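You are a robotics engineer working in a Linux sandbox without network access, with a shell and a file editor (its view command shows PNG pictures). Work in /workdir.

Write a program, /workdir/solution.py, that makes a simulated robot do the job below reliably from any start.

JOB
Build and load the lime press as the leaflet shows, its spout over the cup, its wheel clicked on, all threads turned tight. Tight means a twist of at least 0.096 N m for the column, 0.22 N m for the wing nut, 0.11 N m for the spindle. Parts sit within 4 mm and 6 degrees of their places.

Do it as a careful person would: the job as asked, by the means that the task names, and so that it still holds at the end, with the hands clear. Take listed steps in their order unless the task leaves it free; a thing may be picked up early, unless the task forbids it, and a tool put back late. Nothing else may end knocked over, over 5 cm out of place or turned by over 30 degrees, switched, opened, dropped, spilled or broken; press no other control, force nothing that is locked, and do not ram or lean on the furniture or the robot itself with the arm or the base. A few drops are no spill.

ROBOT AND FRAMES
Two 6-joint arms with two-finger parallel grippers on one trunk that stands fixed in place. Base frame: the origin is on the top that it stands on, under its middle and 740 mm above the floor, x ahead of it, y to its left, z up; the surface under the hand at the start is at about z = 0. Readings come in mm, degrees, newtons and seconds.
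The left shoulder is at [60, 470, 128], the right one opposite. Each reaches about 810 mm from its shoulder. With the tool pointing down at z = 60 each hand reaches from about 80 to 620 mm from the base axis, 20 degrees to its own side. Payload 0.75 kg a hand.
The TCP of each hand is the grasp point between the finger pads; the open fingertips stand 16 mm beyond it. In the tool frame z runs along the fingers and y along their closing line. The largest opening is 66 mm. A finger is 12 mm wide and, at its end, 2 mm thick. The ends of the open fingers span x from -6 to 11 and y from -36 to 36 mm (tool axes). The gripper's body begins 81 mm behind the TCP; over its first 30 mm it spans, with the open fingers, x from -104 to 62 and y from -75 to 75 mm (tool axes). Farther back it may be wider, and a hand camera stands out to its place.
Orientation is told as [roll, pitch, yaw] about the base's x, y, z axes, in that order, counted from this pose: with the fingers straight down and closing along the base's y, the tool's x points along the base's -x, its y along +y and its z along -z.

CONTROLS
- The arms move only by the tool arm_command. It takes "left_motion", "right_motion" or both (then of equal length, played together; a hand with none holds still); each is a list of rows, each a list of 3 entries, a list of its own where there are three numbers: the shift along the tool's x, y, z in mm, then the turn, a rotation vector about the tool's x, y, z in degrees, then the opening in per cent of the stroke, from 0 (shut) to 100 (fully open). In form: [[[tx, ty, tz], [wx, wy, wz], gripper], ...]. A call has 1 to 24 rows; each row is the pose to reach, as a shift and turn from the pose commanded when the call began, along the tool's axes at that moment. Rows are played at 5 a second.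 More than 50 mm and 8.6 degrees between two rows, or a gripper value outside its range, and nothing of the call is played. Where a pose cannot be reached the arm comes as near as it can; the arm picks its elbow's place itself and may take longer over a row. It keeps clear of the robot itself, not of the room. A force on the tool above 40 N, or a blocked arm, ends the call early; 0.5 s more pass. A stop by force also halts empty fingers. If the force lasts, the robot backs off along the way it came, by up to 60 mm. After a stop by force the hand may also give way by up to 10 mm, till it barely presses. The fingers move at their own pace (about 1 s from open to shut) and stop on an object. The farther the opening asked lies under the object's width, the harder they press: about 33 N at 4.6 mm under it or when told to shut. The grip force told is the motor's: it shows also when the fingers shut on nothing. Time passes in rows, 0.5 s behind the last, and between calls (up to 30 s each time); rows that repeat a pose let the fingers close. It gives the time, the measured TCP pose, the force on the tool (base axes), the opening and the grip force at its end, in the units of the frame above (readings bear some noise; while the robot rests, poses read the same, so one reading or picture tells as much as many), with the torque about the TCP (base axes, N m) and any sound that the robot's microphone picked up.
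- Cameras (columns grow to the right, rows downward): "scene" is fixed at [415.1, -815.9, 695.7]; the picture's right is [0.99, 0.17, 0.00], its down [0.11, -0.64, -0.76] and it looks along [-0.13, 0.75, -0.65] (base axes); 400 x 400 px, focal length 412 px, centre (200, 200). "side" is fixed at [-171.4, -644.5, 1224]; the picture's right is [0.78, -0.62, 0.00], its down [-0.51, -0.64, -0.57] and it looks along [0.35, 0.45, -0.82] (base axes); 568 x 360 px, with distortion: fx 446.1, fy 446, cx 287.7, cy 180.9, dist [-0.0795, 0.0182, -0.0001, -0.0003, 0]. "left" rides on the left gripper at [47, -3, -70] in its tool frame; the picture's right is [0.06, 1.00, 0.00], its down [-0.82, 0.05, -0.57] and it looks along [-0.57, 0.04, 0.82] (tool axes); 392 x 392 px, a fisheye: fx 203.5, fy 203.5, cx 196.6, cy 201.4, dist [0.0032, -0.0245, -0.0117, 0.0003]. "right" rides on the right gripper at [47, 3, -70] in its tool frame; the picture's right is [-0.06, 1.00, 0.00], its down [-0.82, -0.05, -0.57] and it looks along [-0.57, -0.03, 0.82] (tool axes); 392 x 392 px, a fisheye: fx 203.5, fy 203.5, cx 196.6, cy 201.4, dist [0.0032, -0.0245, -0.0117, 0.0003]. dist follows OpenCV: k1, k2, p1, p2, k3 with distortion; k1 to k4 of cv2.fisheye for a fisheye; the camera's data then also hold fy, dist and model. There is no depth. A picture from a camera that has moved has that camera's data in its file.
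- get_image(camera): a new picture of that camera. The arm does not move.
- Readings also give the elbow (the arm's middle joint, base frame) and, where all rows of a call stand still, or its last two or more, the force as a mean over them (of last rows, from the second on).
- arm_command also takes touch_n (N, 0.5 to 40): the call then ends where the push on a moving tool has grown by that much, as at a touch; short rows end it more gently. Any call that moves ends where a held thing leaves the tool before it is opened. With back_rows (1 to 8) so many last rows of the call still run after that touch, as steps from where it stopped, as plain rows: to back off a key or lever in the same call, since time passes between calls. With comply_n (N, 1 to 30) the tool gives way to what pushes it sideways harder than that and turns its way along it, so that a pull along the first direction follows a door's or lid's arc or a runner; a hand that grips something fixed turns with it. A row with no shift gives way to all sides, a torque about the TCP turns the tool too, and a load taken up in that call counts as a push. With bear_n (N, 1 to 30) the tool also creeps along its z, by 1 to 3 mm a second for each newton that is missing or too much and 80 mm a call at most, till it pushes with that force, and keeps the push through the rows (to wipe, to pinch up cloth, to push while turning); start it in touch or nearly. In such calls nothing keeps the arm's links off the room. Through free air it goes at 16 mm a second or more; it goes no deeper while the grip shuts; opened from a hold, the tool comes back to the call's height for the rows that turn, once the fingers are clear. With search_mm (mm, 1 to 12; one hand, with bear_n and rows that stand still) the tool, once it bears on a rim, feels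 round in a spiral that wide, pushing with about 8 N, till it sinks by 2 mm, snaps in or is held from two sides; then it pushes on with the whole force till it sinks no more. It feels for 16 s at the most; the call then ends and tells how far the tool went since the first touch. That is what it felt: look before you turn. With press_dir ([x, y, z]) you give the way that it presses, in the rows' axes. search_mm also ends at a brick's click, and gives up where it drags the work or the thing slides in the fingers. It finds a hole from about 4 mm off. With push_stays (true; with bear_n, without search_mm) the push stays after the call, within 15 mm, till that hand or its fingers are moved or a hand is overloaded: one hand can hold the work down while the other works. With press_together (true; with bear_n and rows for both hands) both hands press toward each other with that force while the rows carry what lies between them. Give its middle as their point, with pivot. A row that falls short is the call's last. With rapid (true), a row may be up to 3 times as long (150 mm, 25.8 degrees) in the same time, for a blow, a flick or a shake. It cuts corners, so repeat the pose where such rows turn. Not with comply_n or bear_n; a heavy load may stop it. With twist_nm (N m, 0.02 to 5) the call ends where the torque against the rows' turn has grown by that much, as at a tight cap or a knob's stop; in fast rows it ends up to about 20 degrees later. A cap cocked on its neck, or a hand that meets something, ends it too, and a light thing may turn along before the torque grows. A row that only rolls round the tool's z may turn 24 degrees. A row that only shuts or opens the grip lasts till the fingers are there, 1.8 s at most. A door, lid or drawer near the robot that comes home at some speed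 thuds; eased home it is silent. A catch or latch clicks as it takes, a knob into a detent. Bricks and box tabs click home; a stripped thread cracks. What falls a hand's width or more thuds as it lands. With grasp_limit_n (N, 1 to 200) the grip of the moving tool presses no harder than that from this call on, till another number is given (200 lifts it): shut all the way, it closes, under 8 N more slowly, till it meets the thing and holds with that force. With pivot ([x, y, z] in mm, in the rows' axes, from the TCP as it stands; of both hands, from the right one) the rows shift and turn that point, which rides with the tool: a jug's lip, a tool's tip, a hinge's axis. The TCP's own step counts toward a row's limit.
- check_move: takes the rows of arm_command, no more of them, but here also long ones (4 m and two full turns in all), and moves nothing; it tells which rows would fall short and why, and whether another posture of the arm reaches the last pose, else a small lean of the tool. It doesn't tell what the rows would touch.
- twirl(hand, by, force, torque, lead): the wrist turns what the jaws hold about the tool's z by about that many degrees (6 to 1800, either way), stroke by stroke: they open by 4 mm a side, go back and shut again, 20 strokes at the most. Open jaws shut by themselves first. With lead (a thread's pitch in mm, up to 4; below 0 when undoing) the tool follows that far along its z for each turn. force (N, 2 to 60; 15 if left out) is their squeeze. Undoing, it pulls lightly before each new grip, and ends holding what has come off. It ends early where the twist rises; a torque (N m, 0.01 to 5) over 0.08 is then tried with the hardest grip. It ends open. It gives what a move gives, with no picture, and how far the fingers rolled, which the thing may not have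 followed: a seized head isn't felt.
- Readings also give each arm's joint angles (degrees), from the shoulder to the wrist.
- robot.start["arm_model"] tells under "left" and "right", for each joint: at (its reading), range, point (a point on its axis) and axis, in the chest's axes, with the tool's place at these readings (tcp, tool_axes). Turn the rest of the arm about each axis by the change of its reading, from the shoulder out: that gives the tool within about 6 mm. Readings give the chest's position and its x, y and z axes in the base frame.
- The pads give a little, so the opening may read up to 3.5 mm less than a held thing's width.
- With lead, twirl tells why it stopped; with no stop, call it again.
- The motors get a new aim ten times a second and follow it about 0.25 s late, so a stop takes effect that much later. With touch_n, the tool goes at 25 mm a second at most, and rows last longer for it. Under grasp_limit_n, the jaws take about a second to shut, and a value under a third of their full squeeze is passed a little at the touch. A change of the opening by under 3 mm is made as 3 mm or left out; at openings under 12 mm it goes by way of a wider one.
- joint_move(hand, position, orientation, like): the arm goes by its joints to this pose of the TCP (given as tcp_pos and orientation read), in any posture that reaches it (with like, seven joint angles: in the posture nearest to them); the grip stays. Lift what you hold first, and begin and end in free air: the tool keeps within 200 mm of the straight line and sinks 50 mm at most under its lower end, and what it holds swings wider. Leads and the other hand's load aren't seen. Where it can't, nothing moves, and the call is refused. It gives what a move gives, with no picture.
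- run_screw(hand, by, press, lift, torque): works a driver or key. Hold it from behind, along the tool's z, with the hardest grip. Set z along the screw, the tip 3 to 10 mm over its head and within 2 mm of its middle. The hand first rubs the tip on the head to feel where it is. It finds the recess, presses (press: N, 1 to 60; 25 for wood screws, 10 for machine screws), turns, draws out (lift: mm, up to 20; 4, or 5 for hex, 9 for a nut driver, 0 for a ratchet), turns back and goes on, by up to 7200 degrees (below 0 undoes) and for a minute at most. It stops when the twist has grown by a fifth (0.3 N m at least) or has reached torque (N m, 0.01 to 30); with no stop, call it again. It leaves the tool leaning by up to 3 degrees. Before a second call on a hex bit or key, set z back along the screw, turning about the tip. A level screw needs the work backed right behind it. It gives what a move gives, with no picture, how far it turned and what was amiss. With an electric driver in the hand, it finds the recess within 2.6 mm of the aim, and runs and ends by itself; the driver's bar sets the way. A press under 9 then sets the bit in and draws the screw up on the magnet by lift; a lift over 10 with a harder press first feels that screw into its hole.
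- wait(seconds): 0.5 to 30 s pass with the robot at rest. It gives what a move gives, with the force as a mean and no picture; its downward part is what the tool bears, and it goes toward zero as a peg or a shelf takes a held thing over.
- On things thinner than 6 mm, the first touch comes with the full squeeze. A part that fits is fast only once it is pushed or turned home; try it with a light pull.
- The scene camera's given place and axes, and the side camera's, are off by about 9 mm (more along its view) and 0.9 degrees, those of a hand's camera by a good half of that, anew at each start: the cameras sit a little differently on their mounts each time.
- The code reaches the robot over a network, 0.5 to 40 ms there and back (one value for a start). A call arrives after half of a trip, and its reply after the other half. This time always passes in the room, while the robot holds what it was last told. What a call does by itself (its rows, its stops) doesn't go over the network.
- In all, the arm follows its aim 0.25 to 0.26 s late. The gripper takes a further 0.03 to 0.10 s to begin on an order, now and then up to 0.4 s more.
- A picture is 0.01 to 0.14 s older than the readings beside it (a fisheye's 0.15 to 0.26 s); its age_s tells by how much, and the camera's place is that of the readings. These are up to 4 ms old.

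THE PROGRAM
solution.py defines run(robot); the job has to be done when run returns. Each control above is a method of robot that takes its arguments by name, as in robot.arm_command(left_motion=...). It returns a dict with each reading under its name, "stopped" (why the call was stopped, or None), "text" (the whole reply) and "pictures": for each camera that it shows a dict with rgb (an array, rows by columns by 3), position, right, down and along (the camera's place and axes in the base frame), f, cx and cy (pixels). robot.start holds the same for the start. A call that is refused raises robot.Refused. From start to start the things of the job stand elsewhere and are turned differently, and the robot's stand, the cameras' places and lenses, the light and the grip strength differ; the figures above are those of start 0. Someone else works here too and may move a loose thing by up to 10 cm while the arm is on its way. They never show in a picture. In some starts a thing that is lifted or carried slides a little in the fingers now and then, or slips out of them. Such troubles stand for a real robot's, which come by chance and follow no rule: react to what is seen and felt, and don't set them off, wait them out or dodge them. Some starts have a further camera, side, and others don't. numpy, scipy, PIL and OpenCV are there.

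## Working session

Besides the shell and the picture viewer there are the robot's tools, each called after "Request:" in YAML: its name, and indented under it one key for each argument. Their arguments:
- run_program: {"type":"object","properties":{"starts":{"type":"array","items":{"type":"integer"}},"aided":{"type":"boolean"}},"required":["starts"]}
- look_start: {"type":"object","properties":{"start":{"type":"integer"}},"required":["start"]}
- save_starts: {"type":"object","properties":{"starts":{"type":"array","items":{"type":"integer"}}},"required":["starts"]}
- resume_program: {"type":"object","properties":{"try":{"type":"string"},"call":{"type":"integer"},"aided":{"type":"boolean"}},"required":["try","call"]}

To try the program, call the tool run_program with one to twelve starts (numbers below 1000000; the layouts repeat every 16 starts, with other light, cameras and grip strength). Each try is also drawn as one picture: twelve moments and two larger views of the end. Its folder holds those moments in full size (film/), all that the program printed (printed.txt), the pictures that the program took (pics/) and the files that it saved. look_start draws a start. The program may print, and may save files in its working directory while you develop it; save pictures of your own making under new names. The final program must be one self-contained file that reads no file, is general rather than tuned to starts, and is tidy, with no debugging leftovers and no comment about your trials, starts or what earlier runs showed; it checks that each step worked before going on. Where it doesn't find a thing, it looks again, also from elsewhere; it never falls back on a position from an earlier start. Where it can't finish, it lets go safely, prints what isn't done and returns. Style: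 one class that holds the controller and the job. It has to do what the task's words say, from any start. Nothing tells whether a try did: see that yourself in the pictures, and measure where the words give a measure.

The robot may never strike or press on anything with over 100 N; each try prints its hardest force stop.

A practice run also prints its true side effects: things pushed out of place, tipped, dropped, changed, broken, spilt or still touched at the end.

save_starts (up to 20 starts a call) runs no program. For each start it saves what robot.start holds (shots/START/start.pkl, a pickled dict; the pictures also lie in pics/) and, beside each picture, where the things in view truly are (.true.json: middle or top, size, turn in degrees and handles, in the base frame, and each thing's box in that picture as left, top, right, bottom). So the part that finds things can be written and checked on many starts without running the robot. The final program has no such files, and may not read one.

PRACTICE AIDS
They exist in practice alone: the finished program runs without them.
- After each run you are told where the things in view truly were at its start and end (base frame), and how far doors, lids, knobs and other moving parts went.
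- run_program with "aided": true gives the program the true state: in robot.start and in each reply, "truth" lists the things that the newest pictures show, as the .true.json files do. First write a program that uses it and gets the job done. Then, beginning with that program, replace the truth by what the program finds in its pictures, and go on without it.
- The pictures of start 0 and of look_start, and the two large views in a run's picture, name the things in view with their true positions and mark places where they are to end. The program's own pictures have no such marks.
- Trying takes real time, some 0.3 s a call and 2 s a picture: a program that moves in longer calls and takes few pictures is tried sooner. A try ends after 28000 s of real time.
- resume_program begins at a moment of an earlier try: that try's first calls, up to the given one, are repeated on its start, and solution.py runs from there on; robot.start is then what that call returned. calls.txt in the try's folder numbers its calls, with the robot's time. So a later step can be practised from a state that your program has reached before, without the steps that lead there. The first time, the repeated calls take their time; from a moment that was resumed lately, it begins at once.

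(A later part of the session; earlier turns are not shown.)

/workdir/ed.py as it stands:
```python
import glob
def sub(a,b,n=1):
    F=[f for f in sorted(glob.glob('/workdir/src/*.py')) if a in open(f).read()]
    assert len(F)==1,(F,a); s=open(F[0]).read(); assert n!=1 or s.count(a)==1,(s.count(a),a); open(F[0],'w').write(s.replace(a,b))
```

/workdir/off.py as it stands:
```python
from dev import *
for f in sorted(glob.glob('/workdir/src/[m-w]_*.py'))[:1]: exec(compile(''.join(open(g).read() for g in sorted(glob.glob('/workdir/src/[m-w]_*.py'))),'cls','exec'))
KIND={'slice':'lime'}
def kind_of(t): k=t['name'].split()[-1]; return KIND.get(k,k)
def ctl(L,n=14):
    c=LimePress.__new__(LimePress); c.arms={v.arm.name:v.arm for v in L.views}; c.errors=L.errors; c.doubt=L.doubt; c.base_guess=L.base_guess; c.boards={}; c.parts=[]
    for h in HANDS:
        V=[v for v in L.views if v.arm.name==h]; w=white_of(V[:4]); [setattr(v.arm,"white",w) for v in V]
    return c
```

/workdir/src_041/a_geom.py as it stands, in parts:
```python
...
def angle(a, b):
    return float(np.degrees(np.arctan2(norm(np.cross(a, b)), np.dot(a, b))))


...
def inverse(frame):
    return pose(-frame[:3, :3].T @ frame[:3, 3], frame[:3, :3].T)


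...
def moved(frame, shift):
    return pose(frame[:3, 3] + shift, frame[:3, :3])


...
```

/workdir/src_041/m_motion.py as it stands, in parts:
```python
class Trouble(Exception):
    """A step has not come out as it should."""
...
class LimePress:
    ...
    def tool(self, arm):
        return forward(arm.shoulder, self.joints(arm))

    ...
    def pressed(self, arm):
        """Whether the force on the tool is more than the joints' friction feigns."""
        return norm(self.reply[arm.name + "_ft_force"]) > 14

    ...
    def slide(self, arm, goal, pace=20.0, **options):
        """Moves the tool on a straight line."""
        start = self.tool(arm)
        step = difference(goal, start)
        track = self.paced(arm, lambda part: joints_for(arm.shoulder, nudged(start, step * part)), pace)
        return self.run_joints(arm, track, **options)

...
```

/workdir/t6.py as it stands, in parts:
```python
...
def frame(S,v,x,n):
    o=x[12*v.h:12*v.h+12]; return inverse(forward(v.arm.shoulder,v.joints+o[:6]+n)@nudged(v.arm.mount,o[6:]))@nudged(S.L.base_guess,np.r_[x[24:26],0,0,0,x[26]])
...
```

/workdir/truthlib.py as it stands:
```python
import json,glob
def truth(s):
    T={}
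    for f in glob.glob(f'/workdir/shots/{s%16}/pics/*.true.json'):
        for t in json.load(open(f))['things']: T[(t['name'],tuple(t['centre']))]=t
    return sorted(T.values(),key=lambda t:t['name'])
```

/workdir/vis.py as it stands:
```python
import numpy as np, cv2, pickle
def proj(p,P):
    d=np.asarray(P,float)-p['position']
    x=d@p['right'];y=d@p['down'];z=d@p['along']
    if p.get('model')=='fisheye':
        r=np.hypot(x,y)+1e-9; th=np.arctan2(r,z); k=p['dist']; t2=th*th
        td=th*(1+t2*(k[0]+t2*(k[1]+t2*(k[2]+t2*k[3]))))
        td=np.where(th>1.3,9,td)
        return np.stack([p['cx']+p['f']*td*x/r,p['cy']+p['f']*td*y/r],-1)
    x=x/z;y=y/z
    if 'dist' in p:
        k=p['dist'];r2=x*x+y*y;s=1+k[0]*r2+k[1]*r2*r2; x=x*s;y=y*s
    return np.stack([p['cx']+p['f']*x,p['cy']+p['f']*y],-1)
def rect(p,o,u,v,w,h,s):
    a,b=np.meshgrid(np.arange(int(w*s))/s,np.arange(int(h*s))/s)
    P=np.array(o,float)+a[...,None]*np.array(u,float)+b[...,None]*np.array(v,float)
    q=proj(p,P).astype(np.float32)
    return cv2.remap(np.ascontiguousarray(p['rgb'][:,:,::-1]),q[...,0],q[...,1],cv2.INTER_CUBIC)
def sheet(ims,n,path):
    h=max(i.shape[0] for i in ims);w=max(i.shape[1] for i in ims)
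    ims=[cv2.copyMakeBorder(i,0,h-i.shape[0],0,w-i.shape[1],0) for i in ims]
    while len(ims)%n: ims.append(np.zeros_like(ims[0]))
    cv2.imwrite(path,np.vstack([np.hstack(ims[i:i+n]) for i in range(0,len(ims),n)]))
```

```bash
cd /workdir; cat > /tmp/e.py <<'EOF'
import sys; sys.path.insert(0,'/workdir')
from ed import sub
sub("""        aim = goal
        for count in range(3):
            if count:
                self.slide(arm, moved(aim, Z * 10), 6)""","""        aim = moved(goal, Z * 2)
        for count in range(3):
            if count:
                self.slide(arm, moved(aim, Z * 10), 6)""")
sub("and -4.5 < error[2] < 2) or self.pressed(arm):","and -1.8 < error[2] < 3) or self.pressed(arm):")
sub("(self.tool(arm) - goal)[2, 3] > 4.5):","(self.tool(arm) - goal)[2, 3] > 5.5):")
sub("""        if result.support > 0.4:
            arm.hold = inverse(tool) @ result.frame
""","""        if result.support > 0.4:
            if part.kind == "washer" and angle(result.frame[:3, 2], (tool @ arm.hold)[:3, 2]) > 25:
                raise Trouble("the washer has swivelled in the fingers")
            arm.hold = inverse(tool) @ result.frame
""")
sub("for part.attempt in range(7):","for part.attempt in range(9):")
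sub("sink=1.65","sink=1.5")
EOF
python3 /tmp/e.py; cat src/d_search*
```

```text
# ---------------------------------------------------------------- finding parts in pictures

def ramp(values, low, high):
    return np.clip((values - low) / (high - low), 0, 1)


def white_of(views):
    """The colour of a white-grey surface in a camera's pictures, from its least warm bright pixels."""
    colours = np.log(np.vstack([view.rgb[view.blocked == 0] for view in views]) + 4.0)
    level = np.percentile(colours[:, 1], 75)
    colours = colours[(colours[:, 1] > np.median(colours[:, 1])) & (colours.max(1) < np.log(250))]
    warmth = colours[:, 0] - colours[:, 2]
    white = np.median(colours[warmth <= np.percentile(warmth, 8)], 0)
    return np.clip(white - white[1], [-0.08, 0, -0.2], [0.13, 0, 0.05]) + level


def cue_image(view, cue):
    """How much each pixel looks like a material."""
    logs = np.log(cv2.GaussianBlur(view.rgb.astype(np.float32), (0, 0), 0.6) + 4) - view.arm.white.astype(np.float32)
    light = logs[..., 1]
    red, blue = logs[..., 0] - light, logs[..., 2] - light
    neutral = ramp(red - blue, 0.4, 0.24) * ramp(blue - red, 0.4, 0.25)
    brown = ramp(red - blue, 0.3, 0.45) * ramp(red + blue, 0.25, 0.15) * ramp(red, 0.05, 0.15)
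    return dict(blue=ramp(blue - red, 0.2, 0.45), green=ramp(red, 0.06, -0.03) * ramp(blue, -0.2, -0.45),
                red=ramp(red + blue, 0.2, 0.45), brass=ramp(blue + 0.3 * red, -0.38, -0.6) * ramp(red, -0.02, 0.05),
                black=neutral * ramp(light, -0.55, -0.9), steel=neutral * ramp(light, -1.5, -1.1),
                grey=neutral * ramp(light, -0.05, -0.3) * ramp(light, -1.5, -1.1),
                white=neutral * ramp(light, -0.4, -0.15), wood=brown * ramp(light, 0.0, -0.2) * ramp(red + blue, -0.04, -0.1),
                tray=brown * ramp(red + blue, -0.09, -0.04) * ramp(light, -0.05, -0.25))[cue]


GRID_STEP = 2.0
GRID = np.stack(np.meshgrid(np.arange(-60, 640, GRID_STEP), np.arange(-600, 600, GRID_STEP), indexing="ij"), -1)


def plan_view(views, cue, height, window=np.s_[:]):
    """A cue on a level plane, as all views together show it, and how well each place is seen."""
    points = np.dstack([GRID[window], np.full(GRID[window].shape[:2], float(height))])
    total, seen = 0.0, 0.0
    for view in views:
        pixels, ray = project(view, points), view.camera[:3, 3] - points
        distance = np.linalg.norm(ray, axis=2)
        weight = (sample(view.blocked, pixels, 1) == 0) * ramp(ray[..., 2] / distance, 0.4, 1) ** 2 * (300 / distance) ** 2
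        total, seen = total + weight * sample(cue_image(view, cue), pixels), seen + weight
    return (total / (seen + 1e-3)).astype(np.float32), seen


def clear_sight(points, eye, obstacles):
    """Whether each point can be seen from the eye past these (frame, solids)."""
    clear = np.ones(len(points), bool)
    for frame, solids in obstacles:
        local, start = (points - frame[:3, 3]) @ frame[:3, :3], (eye - frame[:3, 3]) @ frame[:3, :3]
        low, high = np.minimum(local.min(0, initial=1e4), start), np.maximum(local.max(0, initial=-1e4), start)
        for body in solids:
            if (body.high > low).all() and (body.low < high).all():
                past = ~hidden(local + 2 * unit(start - local), start, body)
                if body.hollow:
                    radius, floor, top = body.hollow
                    at_top = local + (start - local) * ((top - local[:, 2]) / (start[2] - local[:, 2]))[:, None]
                    past |= (np.hypot(*at_top[:, :2].T) < radius) & (np.hypot(*local[:, :2].T) < radius) & (local[:, 2] > floor - 3)
                clear &= past
    return clear


def fit_part(form, guess, views, doubt, reaches, wobble=0.12, hiding=()):
    """Lays a shape on its edges in the views. doubt: how far the guess may be off (shift and turn)."""
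    middle, gleams = place(guess, form.middle), form.gleams and abs(guess[2, 2]) < 0.5
    hiding = [(inverse(guess) @ frame, solids) for frame, solids in hiding]

    def frame_of(x):
        return moved(swung(guess, middle, x[3:6]), x[:3])

    def frames_of(x):
        frame = frame_of(x)
        return [pose(rotation=turn([*x[6 + 2 * index:][:2], 0])) @ inverse(view.camera) @ frame
                for index, view in enumerate(views)]

    def edges(eye):
        found = gleam(form, eye, guess[2, :3]) if gleams else outline(form, eye)
        clear = clear_sight(found[:, 0], eye, hiding)
        return found[clear] if clear.any() else found

    sights = [Data(lens=view.lens, image=grey_image(view.rgb) if gleams else view.image, blocked=view.blocked, edges=edges)
              for view in views]
    information = np.eye(6 + 2 * len(views)) / (wobble if len(views) > 1 else 0.01) ** 2
    information[:6, :6] = np.diag(np.asarray(doubt, float) ** -2) if np.ndim(doubt) == 1 else np.linalg.inv(doubt)
    result = fit(sights, frames_of, information, reaches)
    result.frame, result.doubt = frame_of(result.x), np.linalg.inv(result.information)[:6, :6]
    return result


def edges_met(view, field, edges, shifts):
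    """How well edge samples, moved by each of the shifts, meet the edges of a view."""
    along = unit(project(view, edges[:, 1]) - project(view, edges[:, 0]))
    direction = np.c_[along[:, 1] ** 2 - along[:, 0] ** 2, -2 * along[:, 0] * along[:, 1]]
    return (sample(field, project(view, edges[:, 0] + shifts[:, None])) * direction).sum((1, 2))


def slopes_met(view, field, edges, shifts):
    """How well a view rises inward at edge samples that are moved by each of the shifts."""
    at = project(view, edges)
    inward = unit(at[:, 1] - at[:, 0])[:, ::-1] * [1, -1]
    inward *= np.sign(((at[:, 2] - at[:, 0]) * inward).sum(1, keepdims=True))
    return (sample(field, project(view, edges[:, 0] + shifts[:, None])) * inward).sum((1, 2))


def search_base(frame, views):
    """The frame at which the base's edges meet most red edges, up to 110 mm and 36 degrees from an earlier one."""
    steps, yaws = np.arange(-111, 112, 3.0), np.arange(-36, 37, 3.0)
    shifts = np.array(list(itertools.product(steps, steps, [0])))
    scores = np.zeros((len(yaws), len(shifts)))
    for view in views:
        field = slope_field(cv2.GaussianBlur(red_image(view.rgb), (0, 0), 1.2)) * (view.blocked == 0)[..., None]
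        for yaw, score in zip(yaws, scores):
            guess = frame @ pose(rotation=turn(Z * yaw))
            score += slopes_met(view, field, place(guess, base_edges(place(inverse(guess), view.camera[:3, 3]))[::2]), shifts)
    yaw, shift = np.unravel_index(scores.argmax(), scores.shape)
    return moved(frame @ pose(rotation=turn(Z * yaws[yaw])), shifts[shift])


def best_shifts(form, guesses, views, span, hiding=(), count=3, step=1.5):
    """The frames near the guesses at which a shape's outline meets most edges; span is the range in x, y, z."""
    axes = [np.arange(-(half // step), half // step + 1) * step for half in span]
    shifts = np.array(list(itertools.product(*axes)))
    scores = np.zeros((len(guesses), len(shifts)))
    for view in views:
        eye, field = view.camera[:3, 3], edge_field(view.image) * (view.blocked == 0)[..., None]
        field = cv2.GaussianBlur(field, (0, 0), step / 2) if step > 2 else field
        for guess, score in zip(guesses, scores):
            edges = place(guess, outline(form, place(inverse(guess), eye), spacing=0.016 * step / 1.5))
            edges = edges[clear_sight(edges[:, 0], eye, hiding)]
            score += edges_met(view, field, edges, shifts) / (len(edges) + 20)
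    found = []
    for _ in range(count):
        guess, shift = np.unravel_index(scores.argmax(), scores.shape)
        found.append(moved(guesses[guess], shifts[shift]))
        scores[guess, np.linalg.norm(shifts - shifts[shift], axis=1) < 3.5] = -np.inf
    return found


def refit(form, guesses, views, span, tilt, hiding=(), wobble=0.12):
    """The best fit of a shape near any of the guesses; tilt is how far these may be turned out of level."""
    doubt = (2, 2, min(2.0, span[2] + 0.5), tilt, tilt, 6)
    fits = [fit_part(form, frame, views, doubt, (4, 2.5, 2) if tilt < 2 else (6, 4, 2.5, 2), wobble, hiding)
            for frame in best_shifts(form, guesses, views, span, hiding, 3 if len(guesses) == 1 else 6)]
    return max(fits, key=lambda result: result.support)


def fit_board(form, frame, views, span, swing, hiding=()):
    """Fits a board near a frame; where it does not lie there, up to span and swing degrees from it."""
    fits = [fit_part(form, frame, views, (5, 5, 0.02, 0.01, 0.01, 2), (10, 6, 3, 2), 0.2, hiding)]
    if fits[0].support < 0.5 and fits[0].count > 150:
        guesses = [frame @ pose(rotation=turn(Z * yaw)) for yaw in np.arange(-swing, swing + 1, 1.5)]
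        fits += [fit_part(form, guess, views, (3, 3, 0.02, 0.01, 0.01, 1), (6, 3, 2), 0.2, hiding)
                 for guess in best_shifts(form, guesses, [masked(view, hiding) for view in views], (span, span, 0), count=2, step=3)]
    return max(fits, key=evidence)


def fit_spout(form, frame, views, hiding=(), swing=180):
    """Fits the pan anew after turning it, by up to swing degrees, so that its spout meets most edges."""
    guesses = [frame @ pose(rotation=turn(Z * yaw)) for yaw in np.arange(-swing, swing, 1.5)]
    scores = np.zeros(len(guesses))
    for view in views:
        field = edge_field(view.image) * (view.blocked == 0)[..., None]
        for index, guess in enumerate(guesses):
            eye = place(inverse(guess), view.camera[:3, 3])
            edges = line_edges(hull(form.solids[2].corners, eye), form.solids[2].centre, eye, spacing=0.006)
            edges = place(guess, edges[~hidden(edges[:, 0], eye, form.solids[0])])
            scores[index] += edges_met(view, field, edges, np.zeros((1, 3)))[0] - 0.1 * len(edges)
    best = guesses[np.argmax(scores + 0.5 * (np.roll(scores, 1) + np.roll(scores, -1)))]
    return fit_part(form, best, views, (1, 1, 0.5, 0.3, 0.3, 2), (2.5, 2), hiding=hiding)


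def lying_steel(form, frame, views, floors, hiding=(), span=13.5, yaws=range(0, 360, 8)):
    """The pose of a steel part on its side, found by its grey bands; floors are what it may lie on."""
    fields = [slope_field(grey_image(view.rgb)) * (view.blocked == 0)[..., None] for view in views]

    def match(guess, shifts):
        total = 0.0
        for view, field in zip(views, fields):
            eye = view.camera[:3, 3]
            edges = place(guess, gleam(form, place(inverse(guess), eye), guess[2, :3], 0.016))
            edges = edges[clear_sight(edges[:, 0], eye, hiding)]
            total += slopes_met(view, field, edges, shifts) / (len(edges) + 10)
        return total / len(views)

    steps = np.arange(-span, span + 1, 1.5)
    shifts, fits = np.array(list(itertools.product(steps, steps, [0]))), []
    for tilt, height in form.rests:
        middle = np.r_[place(frame, form.middle)[:2], height]
        guesses = [pose(middle - axes @ form.middle, axes) for yaw in yaws for axes in [turn(Z * yaw) @ turn(Y * tilt)]]
        scores = np.array([match(guess, shifts) for guess in guesses])
        guess, shift = np.unravel_index(scores.argmax(), scores.shape)
        result = fit_part(form, moved(guesses[guess], shifts[shift]), views, (2, 2, 0.7, 0.7, 0.7, 5), (4, 2.5, 2), hiding=hiding)
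        points = place(result.frame, surface_points(form.solids))
        along = (points - result.frame[:3, 3]) @ result.frame[:3, 2] / form.height
        gaps = [abs(distance_to(floors, points[end])) for end in (along < 0.5, along > 0.5)]
        result.support = match(result.frame, np.zeros((1, 3)))[0] - 0.15 - 0.1 * ramp(max(gaps), 2, 5)
        fits.append(result)
    return max(fits, key=lambda result: result.support)


def levelled(form, frame):
    axes = turn(Z * heading(frame[:3, 0])) @ turn(X * 180 * (frame[2, 2] < 0))
    return pose(place(frame, form.middle) - axes @ form.middle, axes)


def spun(form, frame):
    """A frame at all those turns about its axis that are hard to tell from afar."""
    return [frame @ pose(rotation=turn(Z * yaw)) for yaw in range(0, 180 if form.cue == "brass" else 1, 15)]


def rest_near(form, frame, views, floors, hiding=(), span=9):
    """The pose in which a loose part rests, found anew round an earlier estimate."""
    middle, axis = place(frame, form.middle), frame[:3, 2]
    if abs(axis[2]) < 0.6 and form.rests:
        return lying_steel(form, frame, views, floors, hiding)
    if form.height > 100:
        return refit(form, [pose(middle - form.middle)], views, (span + 4, span + 4, 3), 0.4, hiding)
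    if abs(axis[2]) < 0.6:
        even = swung(frame, middle, turn_vector(turn_onto(frame[:3, 0], unit(frame[:3, 0] * [1, 1, 0])))) if form.period else frame
        guesses = [swung(swung(even, middle, axis * roll), middle, Z * yaw)
                   for roll in ((-17, 0, 17) if form.period else (0,)) for yaw in range(0, 360, 15)]
        rough = best_shifts(form, guesses, views, (4.5, 4.5, 3), hiding, 4)
        return refit(form, rough + [frame], views, (span, span, 4.5), 6, hiding)
    level = levelled(form, frame)
    result = refit(form, [frame] + spun(form, level), views, (span, span, 6), 6, hiding)
    if result.support < 0.6:
        tipped = [swung(level, middle, turn(Z * side) @ X * 15) for side in range(0, 360, 45)]
        result = max(result, refit(form, tipped, views, (span + 4, span + 4, 7.5), 6, hiding), key=lambda each: each.support)
    flat = refit(form, [levelled(form, result.frame)], views, (3, 3, 3), 0.4, hiding)
    if flat.support > 0.9 * result.support:
        result = flat
    return fit_spout(form, result.frame, views, hiding) if form.period == 360 else result


def evidence(result):
    return (result.support - 0.3) * result.count


def rest_anyhow(form, point, views, floors, hiding):
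    """The likeliest of all poses in which a part can come to rest on a floor near a point of it."""
    fits = []
    for tilt in (0, *form.lies):
        yaws = range(0, (360 if tilt % 180 else form.period) or 1, 15)
        guesses = [pose(point, turn(Z * yaw)) @ resting(form, tilt) for yaw in yaws]
        fits.append(rest_near(form, best_shifts(form, guesses, views, (12, 12, 1.5), hiding, 1)[0], views, floors, hiding, 4.5))
    return max(fits, key=evidence)


def socket_down(form, frame, views):
    """The frame of the wheel, turned over if the views show its dark socket in the other face."""
    votes = 0.0
    for view, (height, side) in itertools.product(views, ((0, -1), (form.height, 1))):
        middle, ring = (project(view, place(frame, np.vstack([circle(radius, height) for radius in radii])))
                        for radii in ((1, 3, 5), (12, 15, 18)))
        light = view.rgb.max(2).astype(np.float32)
        dark = np.percentile(sample(light, middle), 20) < 0.6 * np.median(sample(light, ring))
        facing = side * frame[:3, 2] @ unit(view.camera[:3, 3] - frame[:3, 3])
        votes += side * (-1 if dark else 1) * ramp(facing, 0.3, 0.6) * (sample(view.blocked, middle, 1) == 0).all()
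    return frame if votes >= 0 else swung(frame, place(frame, form.middle), frame[:3, 0] * 180)


def colour_match(form, frame, views):
    """How much of a shape's own material the views show inside its outline."""
    values = []
    for view in views:
        inside = paint(np.zeros_like(view.blocked), view.lens, inverse(view.camera) @ frame, form.marks)
        values.append(cue_image(view, form.cue)[(inside > 0) & (view.blocked == 0)])
    values = np.hstack(values)
    return float(values.mean()) if len(values) else 0.0


def find_patch(views, cue, height, closing, free=lambda point: True):
    """The frame of the largest oblong of a material, with x along its long side."""
    window = np.s_[::2, ::2]
    patch = (plan_view(views, cue, height, window)[0] > 0.45).astype(np.uint8)
    patch = cv2.morphologyEx(patch, cv2.MORPH_OPEN, np.ones((3, 3), np.uint8))
    patch = cv2.morphologyEx(patch, cv2.MORPH_CLOSE, np.ones((closing, closing), np.uint8))
    patch = cv2.morphologyEx(patch, cv2.MORPH_OPEN, np.ones((11, 11), np.uint8))
    count, labels = cv2.connectedComponents(patch)
    patches = [GRID[window][labels == label] for label in range(1, count)]
    patches = [points for points in patches if len(points) > 1000 and free(np.r_[points.mean(0), height])]
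    if not patches:
        return None
    points = max(patches, key=len)
    centre, size, yaw = cv2.minAreaRect(points.astype(np.float32))
    return pose([*centre, 0], turn(Z * (yaw + 90 * (size[0] < size[1]))))


def on_floor(form, axes, point):
    """The frame with these axes in which a shape touches a level floor, its middle over a point of that floor."""
    low = min((body.corners @ axes[2]).min() for body in form.solids)
    return pose(point - axes @ form.middle * [1, 1, 0] - Z * low, axes)


def resting(form, tilt):
    """The shape on a floor at height 0, its middle over the origin; when tilted its top points along x."""
    return on_floor(form, turn(Y * tilt) @ turn(Z * 90 * (tilt % 180 > 0)), np.zeros(3))


def laid(form, frame, point, yaw):
    """A frame turned to a yaw and set to rest on a level floor, its middle over the point and any wings level."""
    lying, axes = abs(frame[2, 2]) < 0.6, frame[:3, :3]
    axes = turn(Z * (yaw - heading(axes[:, 2 if lying else 0]))) @ axes
    axes = turn_onto(axes[:, 2], turn(Z * yaw) @ turn(Y * (form.lies[0] if lying else 0)) @ Z) @ axes
    if form.period:
        axes = turn_onto(axes[:, 0], unit(axes[:, 0] * [1, 1, 0])) @ axes
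    return on_floor(form, axes, point)


def likely_places(form, views, tilts, levels):
    """Poses at which the shape's material stands out from its surroundings, as (contrast, frame)."""
    found = []
    for tilt, floor in itertools.product(tilts, levels):
        rest = resting(form, tilt)
        marks = [place(rest, body.corners) for body in (form.solids if tilt else form.marks)]
        plan, seen = plan_view(views, form.cue, floor + np.vstack(marks)[:, 2].mean() + 2)
        period = 360 if tilt % 180 else form.period
        yaws = np.arange(0, period, 15) if period else [0]
        half = int(np.abs(np.vstack(marks)[:, :2]).max() / GRID_STEP) + 8
        scores = []
        for yaw in yaws:
            inside = np.zeros((2 * half + 1,) * 2, np.uint8)
            for mark in marks:
                cells = (mark @ turn(Z * yaw).T)[:, 1::-1] / GRID_STEP + half
                cv2.fillConvexPoly(inside, cv2.convexHull(np.round(cells * 4).astype(np.int32)), 1, shift=2)
            around = grown(inside, 5) - grown(inside, 1)
            scores.append(cv2.filter2D(plan, -1, inside / inside.sum() - around / around.sum(), borderType=cv2.BORDER_REPLICATE))
        score = np.max(scores, 0) * (seen > 0.15)
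        for _ in range(14):
            cell = np.unravel_index(score.argmax(), score.shape)
            if score[cell] > 0.1:
                yaw = yaws[np.argmax([each[cell] for each in scores])]
                found.append((score[cell], pose([*GRID[cell], floor], turn(Z * yaw)) @ rest))
            cv2.circle(score, (int(cell[1]), int(cell[0])), int(0.6 * half), 0, -1)
    return sorted(found, key=lambda entry: -entry[0])


def best_views(form, frame, views, count):
    """Those views that show most of a shape, and largest."""
    def worth(view):
        points = place(frame, np.vstack([body.corners for body in form.marks]))
        free = (sample(view.blocked, project(view, points), 1) == 0).mean()
        return free ** 2 / norm(points.mean(0) - view.camera[:3, 3]) if free > 0.4 else 0
    return [view for view in sorted(views, key=worth, reverse=True)[:count] if worth(view) > 0]


def masked(view, known):
    """A view with these (frame, solids) left out."""
    cover = np.zeros_like(view.blocked)
    for frame, solids in known:
        paint(cover, view.lens, inverse(view.camera) @ frame, solids)
    return Data(**{**vars(view), "blocked": view.blocked | grown(cover, 2)})


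def relief(obstacles):
    """The height of the uppermost of these (frame, solids) over each point of the grid."""
    heights = np.zeros(GRID.shape[:2], np.float32)
    for frame, solids in obstacles:
        for body in solids:
            corners, normals = place(frame, body.corners)[:, :2], body.faces[:, :3] @ frame[:3, :3].T
            under = ((GRID >= corners.min(0)) & (GRID <= corners.max(0))).all(2)
            rise = np.where(np.abs(normals[:, 2]) < 1e-6, 1e-6, normals[:, 2])
            levels = (normals @ frame[:3, 3] - body.faces[:, 3] - GRID[under] @ normals[:, :2].T) / rise
            top, bottom = levels[:, rise > 0].min(1), levels[:, rise < 0].max(1)
            heights[under] = np.maximum(heights[under], top * (top > bottom))
    return heights


def let_down(form, heights, places, axes):
    """Lets a round shape down onto a relief; gives the heights of its middle, and whether it would stay so."""
    rims = [[(side * body.high[0], z) for side, z in zip((-1, 1, 1, -1), np.repeat([body.low[2], body.high[2]], 2))] for body in form.solids]
    profile = np.vstack([np.linspace(a, b, int(norm(np.subtract(a, b)) / 9) + 2) for rim in rims for a, b in zip(rim, rim[1:])])
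    across, along = np.float32(profile - form.middle[1:]).T
    sine, cosine = np.float32([np.hypot(*axes[:, :2].T), axes[:, 2]])[..., None]
    out, up = along * sine + across * cosine, along * cosine - across * sine
    cells = (np.float32(places[:, None, :2] - GRID[0, 0]) + out[..., None] * np.float32(unit(axes[:, None, :2]))) / GRID_STEP
    needed = sample(heights, cells[..., ::-1]) - up
    touching = needed > needed.max(1, keepdims=True) - 4
    return needed.max(1), (touching & (out > -3)).any(1) & (touching & (out < 3)).any(1)


def random_rests(form, heights, places, chance, count=50000):
    """The middles and axes of poses, drawn at random, in which a round shape rests on a relief."""
    places, lowest = chance.choice(places, count) + chance.uniform(-1, 1, (count, 2)), -0.42 if form.height > 100 else -1
    tilts = np.where(chance.random(count) < 0.1, np.radians(chance.choice([0.5, *form.lies], count)), np.arccos(chance.uniform(lowest, 1, count)))
    yaws = chance.uniform(0, 2 * np.pi, count)
    axes = np.c_[np.sin(tilts) * np.cos(yaws), np.sin(tilts) * np.sin(yaws), np.cos(tilts)]
    levels, stays = let_down(form, heights, places, axes)
    return np.c_[places, levels][stays], axes[stays]


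def outline_template(form, slant, distance):
    """The edges of a round shape seen at a slant to its axis, and their weights on its two sides.

    Edges that run on past its ends count against it.
    """
    edges = outline(form, form.middle + turn(Y * slant) @ Z * distance, spacing=0.035)
    sides = edges[np.abs(edges[:, 1, 2] - edges[:, 0, 2]) > 0.29]
    beyond = np.vstack([sides + Z * 30, sides - Z * 30])
    both = np.vstack([edges, beyond[np.linalg.norm(beyond[:, None, 0] - edges[:, 0], axis=2).min(1) > 6]])
    weights = np.where(np.arange(len(both)) < len(edges), 1, -0.7) / (len(edges) / 2 + 3)
    return np.float32(both[:, :2] - form.middle), np.float32([weights * (both[:, 0, 1] > 0), weights * (both[:, 0, 1] <= 0)]).T


def shows(view, points):
    return (sample(view.blocked, project(view, points), 1) == 0) & (np.linalg.norm(points - view.camera[:3, 3], axis=-1) < 480)


def outline_scores(templates, views, fields, middles, axes):
    """How well both sides of a round shape's outline meet the edges in those views that show it."""
    total, count = np.zeros((len(middles), 2)), np.zeros(len(middles))
    for view, field in zip(views, fields):
        rays, shown = unit(view.camera[:3, 3] - middles), shows(view, middles)
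        across = unit(np.cross(axes, rays))
        frames = np.float32(np.stack([np.cross(across, axes), across, axes], 1) @ view.camera[:3, :3])
        seen_at = np.float32(place(inverse(view.camera), middles))
        slants = np.round(np.degrees(np.arccos((axes * rays).sum(1).clip(-1, 1))) / 10)
        for slant, (edges, weights) in enumerate(templates):
            chosen = shown & (slants == slant)
            at, on = (to_pixels(view.lens, edges[:, end] @ frames[chosen] + seen_at[chosen, None]) for end in (0, 1))
            (x, y), met = np.moveaxis(unit(on - at), 2, 0), sample(field, at)
            met = met[..., 0] * (y * y - x * x) - 2 * met[..., 1] * x * y
            total[chosen] += np.where(weights.sum(1) < 0, met.clip(0), met) @ weights
        count += shown
    return (0.7 * total.min(1) + 0.3 * total.mean(1)) / np.maximum(count + 0.5, 2.5)


def strange_edges(view, obstacles, weakening):
    """The edges in a view, less those round these (frame, solids) and weakened on the leaflet's print."""
    rims, print_ = np.zeros_like(view.blocked), np.zeros_like(view.blocked)
    for frame, solids in obstacles:
        for body in solids:
            cover = paint(np.zeros_like(rims), view.lens, inverse(view.camera) @ frame, [body])
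            rims |= grown(cover, 3) & grown(1 - cover, 3)
            print_ |= cover * (body is LEAFLET.solids[0])
    return edge_field(view.image) * np.float32((view.blocked == 0) * (1 - 0.7 * rims) * (1 - weakening * print_))[..., None]


def outlined_places(form, views, obstacles, near=None):
    """Poses in which a round shape may rest on the obstacles and its outline meets most edges, as (score, frame)."""
    chance, heights = np.random.default_rng(0), relief(obstacles)
    wanted = np.any([shows(view, np.dstack([GRID, heights + 20])) for view in views], 0) & (heights < 150) & (np.abs(GRID[..., 1]) < 560)
    places = GRID[wanted] if near is None else near[:2] + chance.uniform(-30, 30, (12000, 2))
    templates = [outline_template(form, slant, 280 if near is None else 200) for slant in range(0, 181, 10)]
    fields = [strange_edges(view, obstacles, 0.35 if near is None else 0.1) for view in views]
    batches = [random_rests(form, heights, places, chance) for _ in range(len(places) // 2000 + 1)]
    for blur, keep, spread in ((2.0, 1500, 3), (1.2, 600, 2), (0.6, 400, 1.2), (0.6, 400, 0.8), (0.6, 400, 0)):
        blurred = [cv2.GaussianBlur(field, (0, 0), blur) for field in fields]
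        scores = np.hstack([outline_scores(templates, views, blurred, *batch) for batch in batches])
        middles, axes = (np.vstack(each) for each in zip(*batches))
        odd = np.abs(np.degrees(np.arccos(axes[:, 2:].clip(-1, 1))) - [0, *form.lies]).min(1)
        scores *= 1 - 0.2 * ramp(odd, 3, 12) * (near is None)
        if spread < 3:
            scores *= 1 - 0.35 * ramp(np.abs(middles[:, 2] - let_down(form, heights, middles, axes)[0]), 4, 14)
        best = np.argsort(-scores)[:20 * keep]
        cells = np.round(np.c_[middles[best] / 12, axes[best] * form.height / 24])
        best = best[np.sort(np.unique(cells, axis=0, return_index=True)[1])][:keep]
        aside, tipped, along = chance.normal(0, spread, (3, 30, len(best), 3)) * (np.arange(30) > 0)[:, None, None]
        batches = [((middles[best] + aside + axes[best] * along[..., :1] * form.height / 80).reshape(-1, 3),
                    unit(axes[best] + tipped * 2 / form.height).reshape(-1, 3))]
    found = []
    for score, middle, axis in zip(scores[best], middles[best], axes[best]):
        axis = unit(axis) * (np.sign(axis[2]) if form.hollow else 1)
        if all(norm(place(other, form.middle) - middle) > 25 or (near is not None and other[:3, 2] @ axis < 0) for _, other in found):
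            found.append((score, pose(middle - axis * form.height / 2, turn_onto(Z, axis))))
    return found


def rest_freely(form, point, views, obstacles):
    """The pose of a round part that may lean on other things, found anew round a point."""
    fits = []
    for score, frame in outlined_places(form, views, obstacles, point)[:3]:
        result = fit_part(form, frame, views, (2, 2, 2, 2, 2, 2), (4, 2.5, 2), hiding=obstacles)
        DEBUG and print("    free", place(result.frame, form.middle), result.frame[:3, 2].round(2).tolist(), "score %.2f support %.2f" % (score, result.support))
        result.support = 0.5 * result.support + score
        fits.append(result)
    return max(fits, key=lambda result: result.support)


def sightings(form, views, tilts, levels, free, floors):
    """Poses at free places that show both the material and the outline of a shape, the best match first."""
    found = []
    places = [entry for entry in likely_places(form, views, tilts, levels) if free(place(entry[1], form.middle))]
    for contrast, frame in places[:8]:
        showing = best_views(form, frame, views, 3)
        if not showing:
            continue
        if form.rests and abs(frame[2, 2]) < 0.6:
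            yaws = heading(frame[:3, 2]) + np.array([-10, 0, 10, 170, 180, 190])
            result = lying_steel(form, frame, showing, floors, span=15, yaws=yaws)
        else:
            result = refit(form, [frame], showing, (9, 9, 7.5), 2 if form.height > 100 else 7, wobble=0.25)
        if free(place(result.frame, form.middle)):
            found.append((contrast + 1.5 * result.support, result.frame))
    return [frame for _, frame in sorted(found, key=lambda entry: -entry[0])]
```

```bash
cd /workdir; cat t86.py; cat t71.py; grep -n "attempt" src/*.py | grep -v x_dbg
```

```text
from dev import *
L=load('041_start104'); T=np.array([420,180,21.]); ims=[]
for i,v in enumerate(L.views):
    if i>128:
        u=project(v,T[None])[0]; d=norm(v.camera[:3,3]-T)
        if d<300 and 30<u[0]<360 and 30<u[1]<360 and not v.blocked[int(u[1]),int(u[0])]:
            print(i,v.tag,round(d),end=' | '); ims.append(draw(v.rgb,[np.array([[-99,-99.]])],u,30,4))
ims=ims[:10]; ims+=[0*ims[0]]*(10-len(ims))
cv2.imwrite('v/s.png',np.vstack([np.hstack(ims[:5]),np.hstack(ims[5:])]))
from off import *
import zlib,re,random
def near_truth(c,p): return ''
def state(run,n):
    S=pickle.load(open(f'runs/{run}/states.pkl','rb')); c=LimePress.__new__(LimePress); vars(c).update(pickle.loads(zlib.decompress(S[n])))
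    for p in c.parts: p.shape=SHAPES[p.kind]; p.cramped=p.released=False
    for k,b in c.boards.items(): b.shape=TRAY if k=='tray' else BOARD
    c.reply={'left_grip_width':66,'right_grip_width':66,'time':1}
    c.allowed=lambda *a:True
    for a in c.arms.values(): setpose(c,a,c.facing(a,10,270,230))
    return c
def setpose(c,a,T):
    M=T[:3,:3]@DOWN; h=a.name
    c.reply[h+'_tcp_pos']=T[:3,3]; c.reply[h+'_orientation']=np.degrees([np.arctan2(M[2,1],M[2,2]),-np.arcsin(M[2,0]),np.arctan2(M[1,0],M[0,0])])
def marks(run,name): return [int(m) for m in re.findall(r'== mark (\d+) \S+ \S+ %s\n'%name,open(f'runs/{run}/printed.txt').read())]
def P(c,kind,i=0): return [p for p in c.parts if p.kind==kind][i]
if __name__=='__main__':
  for run in ['033_start%d'%s for s in (16,17,18,20,21,23,24,25,27,28,30,31)]:
    for name in ('pan','plunger'):
        for mk in marks(run,name):
            c=state(run,mk); c.steps(); pan=P(c,'pan'); out=[]
            for yaw in (-18,-6,6,18):
                pan.frame=c.goal(pan)@pose(rotation=turn(Z*yaw)); aimed=c.goal(pan)
                obstacles, back = c.uprights(pan) + [(pan.frame, pan.shape.solids[:2])], pose(-Z * 35)
                options = [(grip.cost + sum(c.strain(arm, frame @ tool, (grip.opening, grip.width), obstacles) for frame in (pan.frame, aimed) for tool in (grip.tool, grip.tool @ back)), arm, grip) for arm in c.arms.values() for grip in GRIPS["spout"]]
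                cost,arm,grip=min(options,key=lambda o:o[0]); out.append('%s %d %.0f'%(arm.name[0],grip.lean,cost))
            pan.frame=c.goal(pan); sp=Data(kind="spout", shape=SPOUT, frame=pan.frame @ SPOUT_AT); t=time.time()
            v=[[round(x[0]) for x in c.vantages(a,sp,[])] for a in c.arms.values()]
            print(run,name,out,v,'%.1fs'%(time.time()-t),flush=True)
src/o_stock.py:14:                        misses=[], failures=[], fallen=False, released=False, cramped=False, attempt=0)
src/p_hand.py:470:        elif result.support < 0.33 and part.attempt < 4:
src/q_set.py:135:        for shift in [np.zeros(3)] + rings[:18 if part.attempt else 6]:
src/q_set.py:213:        if found.support < 0.25 or (errors > site.slack * (1 + 0.18 * part.attempt)).any():
src/q_set.py:252:            if angle(pan.seat[:3, 0], pan.site.at[:3, 0]) < 2.5 + 0.5 * (count + pan.attempt):
src/q_set.py:287:        for _ in range(2 * (lime.attempt < 3)):
src/r_turn.py:121:        for attempt, along in enumerate((0, 0, 0, 2.5, -2.5)):
src/r_turn.py:132:            if (look or attempt) and not all(self.sight_site(arm, part.site)):
src/s_job.py:32:            part.attempt = 0
src/s_job.py:40:        if part.attempt < 3 and part.frame is not None and close():
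src/s_job.py:48:        for part.attempt in range(9):
src/s_job.py:54:                    self.recover(put_back=part.attempt % 2 or action == self.move_off)
```

```bash
cd /workdir; cat dev.py | head -60; cat off.py; sed -n '/== mark 659/,$p' runs/041_start104/printed.txt | cut -c1-170 | head -80
```

```text
import pickle,glob,sys,time
for f in sorted(glob.glob('/workdir/src/[a-l]_*.py')): exec(compile(open(f).read(),f,'exec'))
from vis import sheet
np.set_printoptions(precision=2,suppress=True,linewidth=200)
SH={'left':np.array([60.,470,128]),'right':np.array([60.,-470,128])}
def rd(d,h):
    r,p,y=d[h+'_orientation']; return pose(d[h+'_tcp_pos'],turn(Z*y)@turn(Y*p)@turn(X*r)@DOWN)
def lens_of(p): return Data(f=p['f'],centre=np.array([p['cx'],p['cy']]),dist=p['dist'])
def cam_of(p):
    u,_,v=np.linalg.svd(np.array([p['right'],p['down'],p['along']]).T); return pose(p['position'],u@v)
def hand_of(p,d): return min(HANDS,key=lambda h:norm(p['position']-np.array(d[h+'_tcp_pos'])))
def draw(rgb,pts,c=None,half=60,k=4,gamma=.8):
    c=np.round(np.median(pts[0],0) if c is None else c).astype(int); c=np.clip(c,half,392-half)
    a=(255*(rgb[c[1]-half:c[1]+half,c[0]-half:c[0]+half,::-1]/255.)**gamma).astype(np.uint8); a=cv2.resize(a,None,fx=k,fy=k,interpolation=cv2.INTER_CUBIC)
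    for P,col in zip(pts,[(0,255,0),(255,0,255),(255,255,0),(0,0,255)]):
        for u in (P-c+half+.5)*k:
            if np.all(np.isfinite(u)) and np.abs(u).max()<1e4: cv2.circle(a,(int(u[0]*8-4),int(u[1]*8-4)),7,col,-1,cv2.LINE_AA,3)
    return a
from truthlib import truth
def load(path):
    L=pickle.load(open(f'/workdir/runs/{path}/log.pkl','rb'))
    for v in L.views:
        v.image=colour_image(v.rgb); v.blocked=grown(gripper_mask(v.lens,v.mount,v.width,v.rgb.shape[:2]),3)
    L.base=nudged(L.base_guess,np.r_[L.errors[24:26],0,0,0,L.errors[26]])
    return L
def up(v,g=.8): return np.ascontiguousarray((255*(v.rgb[::-1,::-1,::-1]/255.)**g).astype(np.uint8))
from dev import *
for f in sorted(glob.glob('/workdir/src/[m-w]_*.py'))[:1]: exec(compile(''.join(open(g).read() for g in sorted(glob.glob('/workdir/src/[m-w]_*.py'))),'cls','exec'))
KIND={'slice':'lime'}
def kind_of(t): k=t['name'].split()[-1]; return KIND.get(k,k)
def ctl(L,n=14):
    c=LimePress.__new__(LimePress); c.arms={v.arm.name:v.arm for v in L.views}; c.errors=L.errors; c.doubt=L.doubt; c.base_guess=L.base_guess; c.boards={}; c.parts=[]
    for h in HANDS:
        V=[v for v in L.views if v.arm.name==h]; w=white_of(V[:4]); [setattr(v.arm,"white",w) for v in V]
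    return c
== mark 659 t=892 wall=1279 crossbar
  measure washer [ 289.1 -153.9   23.1] [0.12, 0.03, 0.99] support 0.87 colour 0.78
  plan washer left lean 30 w 22 cost 21
  measure washer [ 287.5 -154.2   22.7] [0.11, -0.05, 0.99] support 0.85 colour 0.75
  last look 0.73 0.60 [ 0.1 -0.1 -0.2  0.6  0.1 -0.3] [-0.1 -0.1 -0.1 -0.  -0.1  0. ]
  grasp [-0.5  1.   1.1  0.4  0.3 -0. ] w 20.6 f 30.4 [2.0, -5.4, 0.3]
  hold 0.74 36 [ 0.8  0.2  3.7 -0.  65.9  0.1]
  hold 0.71 36 [-0.7  0.   0.8  0.  -1.5  0.1]
  bar 0.70 177 [-1.6 -3.8  1.   0.6]
  poke [0. 0. 0.] at [ 0.7  1.1 19.9] reached -0.6 [-1.3, 6.2, 8.5]
  hold 0.83 36 [-0.5  0.3  0.9  0.  -2.7  0.2]
  poke [ 0.3  0.6 -0.6] at [ 0.4 -0.3 19.8] reached 0.3 [-1.3, 1.2, 6.7]
  hold 0.49 37 [-1.2  0.2  1.7 -0.  -5.7  0.1]
  poke [ 1.5  1.3 -0.6] at [-0.7 -0.7 19.6] reached 0.1 [-0.3, -1.7, 6.8]
  hold 0.46 37 [-1.2  0.2  1.7 -0.  -5.7  0.1]
  poke [ 0.3  1.9 -0.6] at [-0.4 -0.8 20.1] reached -0.0 [-0.7, 1.6, 8.3]
  hold 0.86 36 [-0.7  0.3  0.9  0.  -2.8  0.2]
  poke [-0.8  1.3 -0.6] at [ 0.1  0.3 20.3] reached 0.2 [0.4, -0.6, 6.6]
  hold 0.86 36 [-0.6  0.3  0.8  0.  -2.6  0.2]
  poke [-0.8 -0.  -0.6] at [ 1.1  0.5 18.8] reached 0.4 [1.7, 2.0, 6.1]
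  hold 0.57 37 [-1.1  0.2  1.5  0.  -5.3  0.1]
  poke [ 0.3 -0.7 -0.6] at [ 0.1  0.7 21. ] reached 0.4 [-1.2, 3.9, 5.8]
  hold 0.45 38 [ 2.2  0.1  0.8 -0.   1.2 -0.1]
  poke [ 1.5 -0.  -0.6] at [-1.1 -0.2 18.6] reached 0.6 [-1.9, 2.1, 8.4]
the washer does not go into its place.
  hold 0.57 35 [ -2.5   0.    3.3  -0.  -17.5   0.2]
  bar 0.69 179 [-1.  -3.2  1.   0.5]
  hold 0.51 35 [-0.  -0.   0.1 -0.1 -0.2  0.2]
  bar 0.54 187 [-1.7 -3.4  0.2  0.4]
  poke [0. 0. 0.] at [ 0.2 -0.1 19.5] reached -0.4 [1.8, 1.0, 6.5]
  hold 0.64 62 [ -1.    0.1   0.8  -0.  -60.2   0. ]
the washer has swivelled in the fingers.
  put back at [407.9 344.2  15.5] tilt 30
  put [ 1.4 -0.6 -1.9 -0.3 -0.5 -0. ] [-4.0, 0.1, 4.4] 20.6
  measure washer [411.9 352.5  13.5] [0.0, -0.0, 1.0] support 0.74 colour 0.97
  measure washer [411.8 352.3  13.1] [0.0, -0.0, 1.0] support 0.78 colour 1.00
  plan washer left lean 0 w 22 cost 2
  last look 0.84 0.84 [ 0.3 -0.3 -0.5  0.3  1.2  0. ] [ 0.5 -0.1 -1.1  0.   0.1  0. ]
  grasp [-0.  -0.3  0.8 -0.1  0.1  0. ] w 20.5 f 30.1 [-2.1, 1.1, 15.5]
  [812 1084s] heard: thud / stopped in row 11 (left hand): the held thing left the tool
the washer has slipped out of the fingers.
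  measure washer [367.7  97.2 162.1] [0.26, -0.0, 0.96] support 0.57 colour 0.13
  inspect washer 0.25 0.24 [-4.5  7. ] [ 8.3 -0.4  0.4  0.   0. ]
  measure washer [381.6  96.9 163.8] [0.0, 0.0, 1.0] support 0.33 colour 0.13
  measure washer [285.2 -74.4   8.1] [-0.0, 0.25, 0.97] support 0.90 colour 0.15
  measure washer [284.7 -67.7  15.6] [-0.0, 0.0, 1.0] support 0.44 colour 0.16
  measure washer [292.7 161.7  -4.1] [-0.0, -0.0, 1.0] support 0.74 colour 0.81
  nudge [-0.7 -0.7  0. ] [286.7 155.7  28.5] cost 33
  measure washer [282.5 133.4   2.2] [-0.0, 0.0, 1.0] support 0.07 colour 0.00
  measure washer [234.1 378.7  10. ] [0.0, -0.0, 1.0] support 0.18 colour 0.98
  measure washer [234.2 379.1  10.1] [0.18, -0.19, 0.97] support 0.19 colour 0.99
  measure washer [235.3 283.9   9.4] [0.26, 0.02, 0.96] support 0.15 colour 1.00
  measure washer [237.7 382.7   5. ] [0.0, 0.0, 1.0] support 0.61 colour 0.93
  nudge [0.3 1.  0. ] [245.9 380.5  28.5] cost -17
  measure washer [250.6 400.9  10.2] [-0.0, -0.0, 1.0] support 0.13 colour 0.03
  measure washer [233.1 376.7   6.8] [-0.0, -0.0, 1.0] support 0.33 colour 0.96
  measure washer [234.6 377.6   9.2] [0.07, -0.03, 1.0] support 0.23 colour 1.00
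  measure washer [ 73.  583.3  -0.9] [0.0, -0.0, 1.0] support 0.10 colour 0.00
  measure washer [-37.1 546.1  29.4] [-0.06, -0.29, 0.96] support 0.24 colour 0.53
  measure washer [-43.4 591.1   6.2] [-0.17, -0.03, 0.98] support 0.32 colour 0.00
  measure washer [285.6  -9.5   3.3] [-0.0, 0.0, 1.0] support 0.85 colour 0.00
  measure washer [ 507.3 -595.4   27.1] [0.17, 0.2, 0.96] support 0.19 colour 0.49
  measure washer [284.6 -35.   11.3] [0.0, -0.0, 1.0] support 0.91 colour 0.00
  measure washer [ -53.8 -223.7   22.6] [0.18, -0.18, 0.97] support 0.09 colour 0.32
  measure washer [   3.  -371.5   15.2] [0.33, -0.33, 0.88] support 0.67 colour 0.02
  measure washer [  -8.9 -362.9   24.4] [0.23, -0.25, 0.94] support 0.42 colour 0.00
  measure washer [ -56.5 -243.2   24.7] [0.27, -0.0, 0.96] support 0.11 colour 0.48
  measure washer [  -0.4 -368.7   18.3] [0.31, -0.33, 0.89] support 0.70 colour 0.02
  measure washer [  -3.6 -366.3   21.3] [0.32, -0.33, 0.89] support 0.73 colour 0.01
the washer is not to be found.
  measure washer [284.  107.4   6. ] [-0.06, -0.03, 1.0] support 0.78 colour 0.00
  measure washer [236.5 161.1   9.1] [0.17, 0.17, 0.97] support 0.21 colour 1.00
  measure washer [236.6 161.3  10.7] [0.0, -0.0, 1.0] support 0.15 colour 1.00
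  measure washer [284.2 -12.9  11.2] [-0.0, -0.0, 1.0] support 0.60 colour 0.00
  measure washer [245.9 158.5   5.3] [0.0, 0.0, 1.0] support 0.55 colour 0.87
  measure washer [242.6 160.5  -1.7] [-0.0, -0.0, 1.0] support 0.64 colour 0.75
  measure washer [248.4 162.4   6.5] [0.0, 0.0, 1.0] support 0.58 colour 1.00
  plan washer left lean 0 w 22 cost 2
  last look 0.12 0.00 [-1.   0.8 -1.4  0.1 -0.  -0. ] [0. 0. 0. 0. 0. 0.]
the washer is not where it was seen.
```

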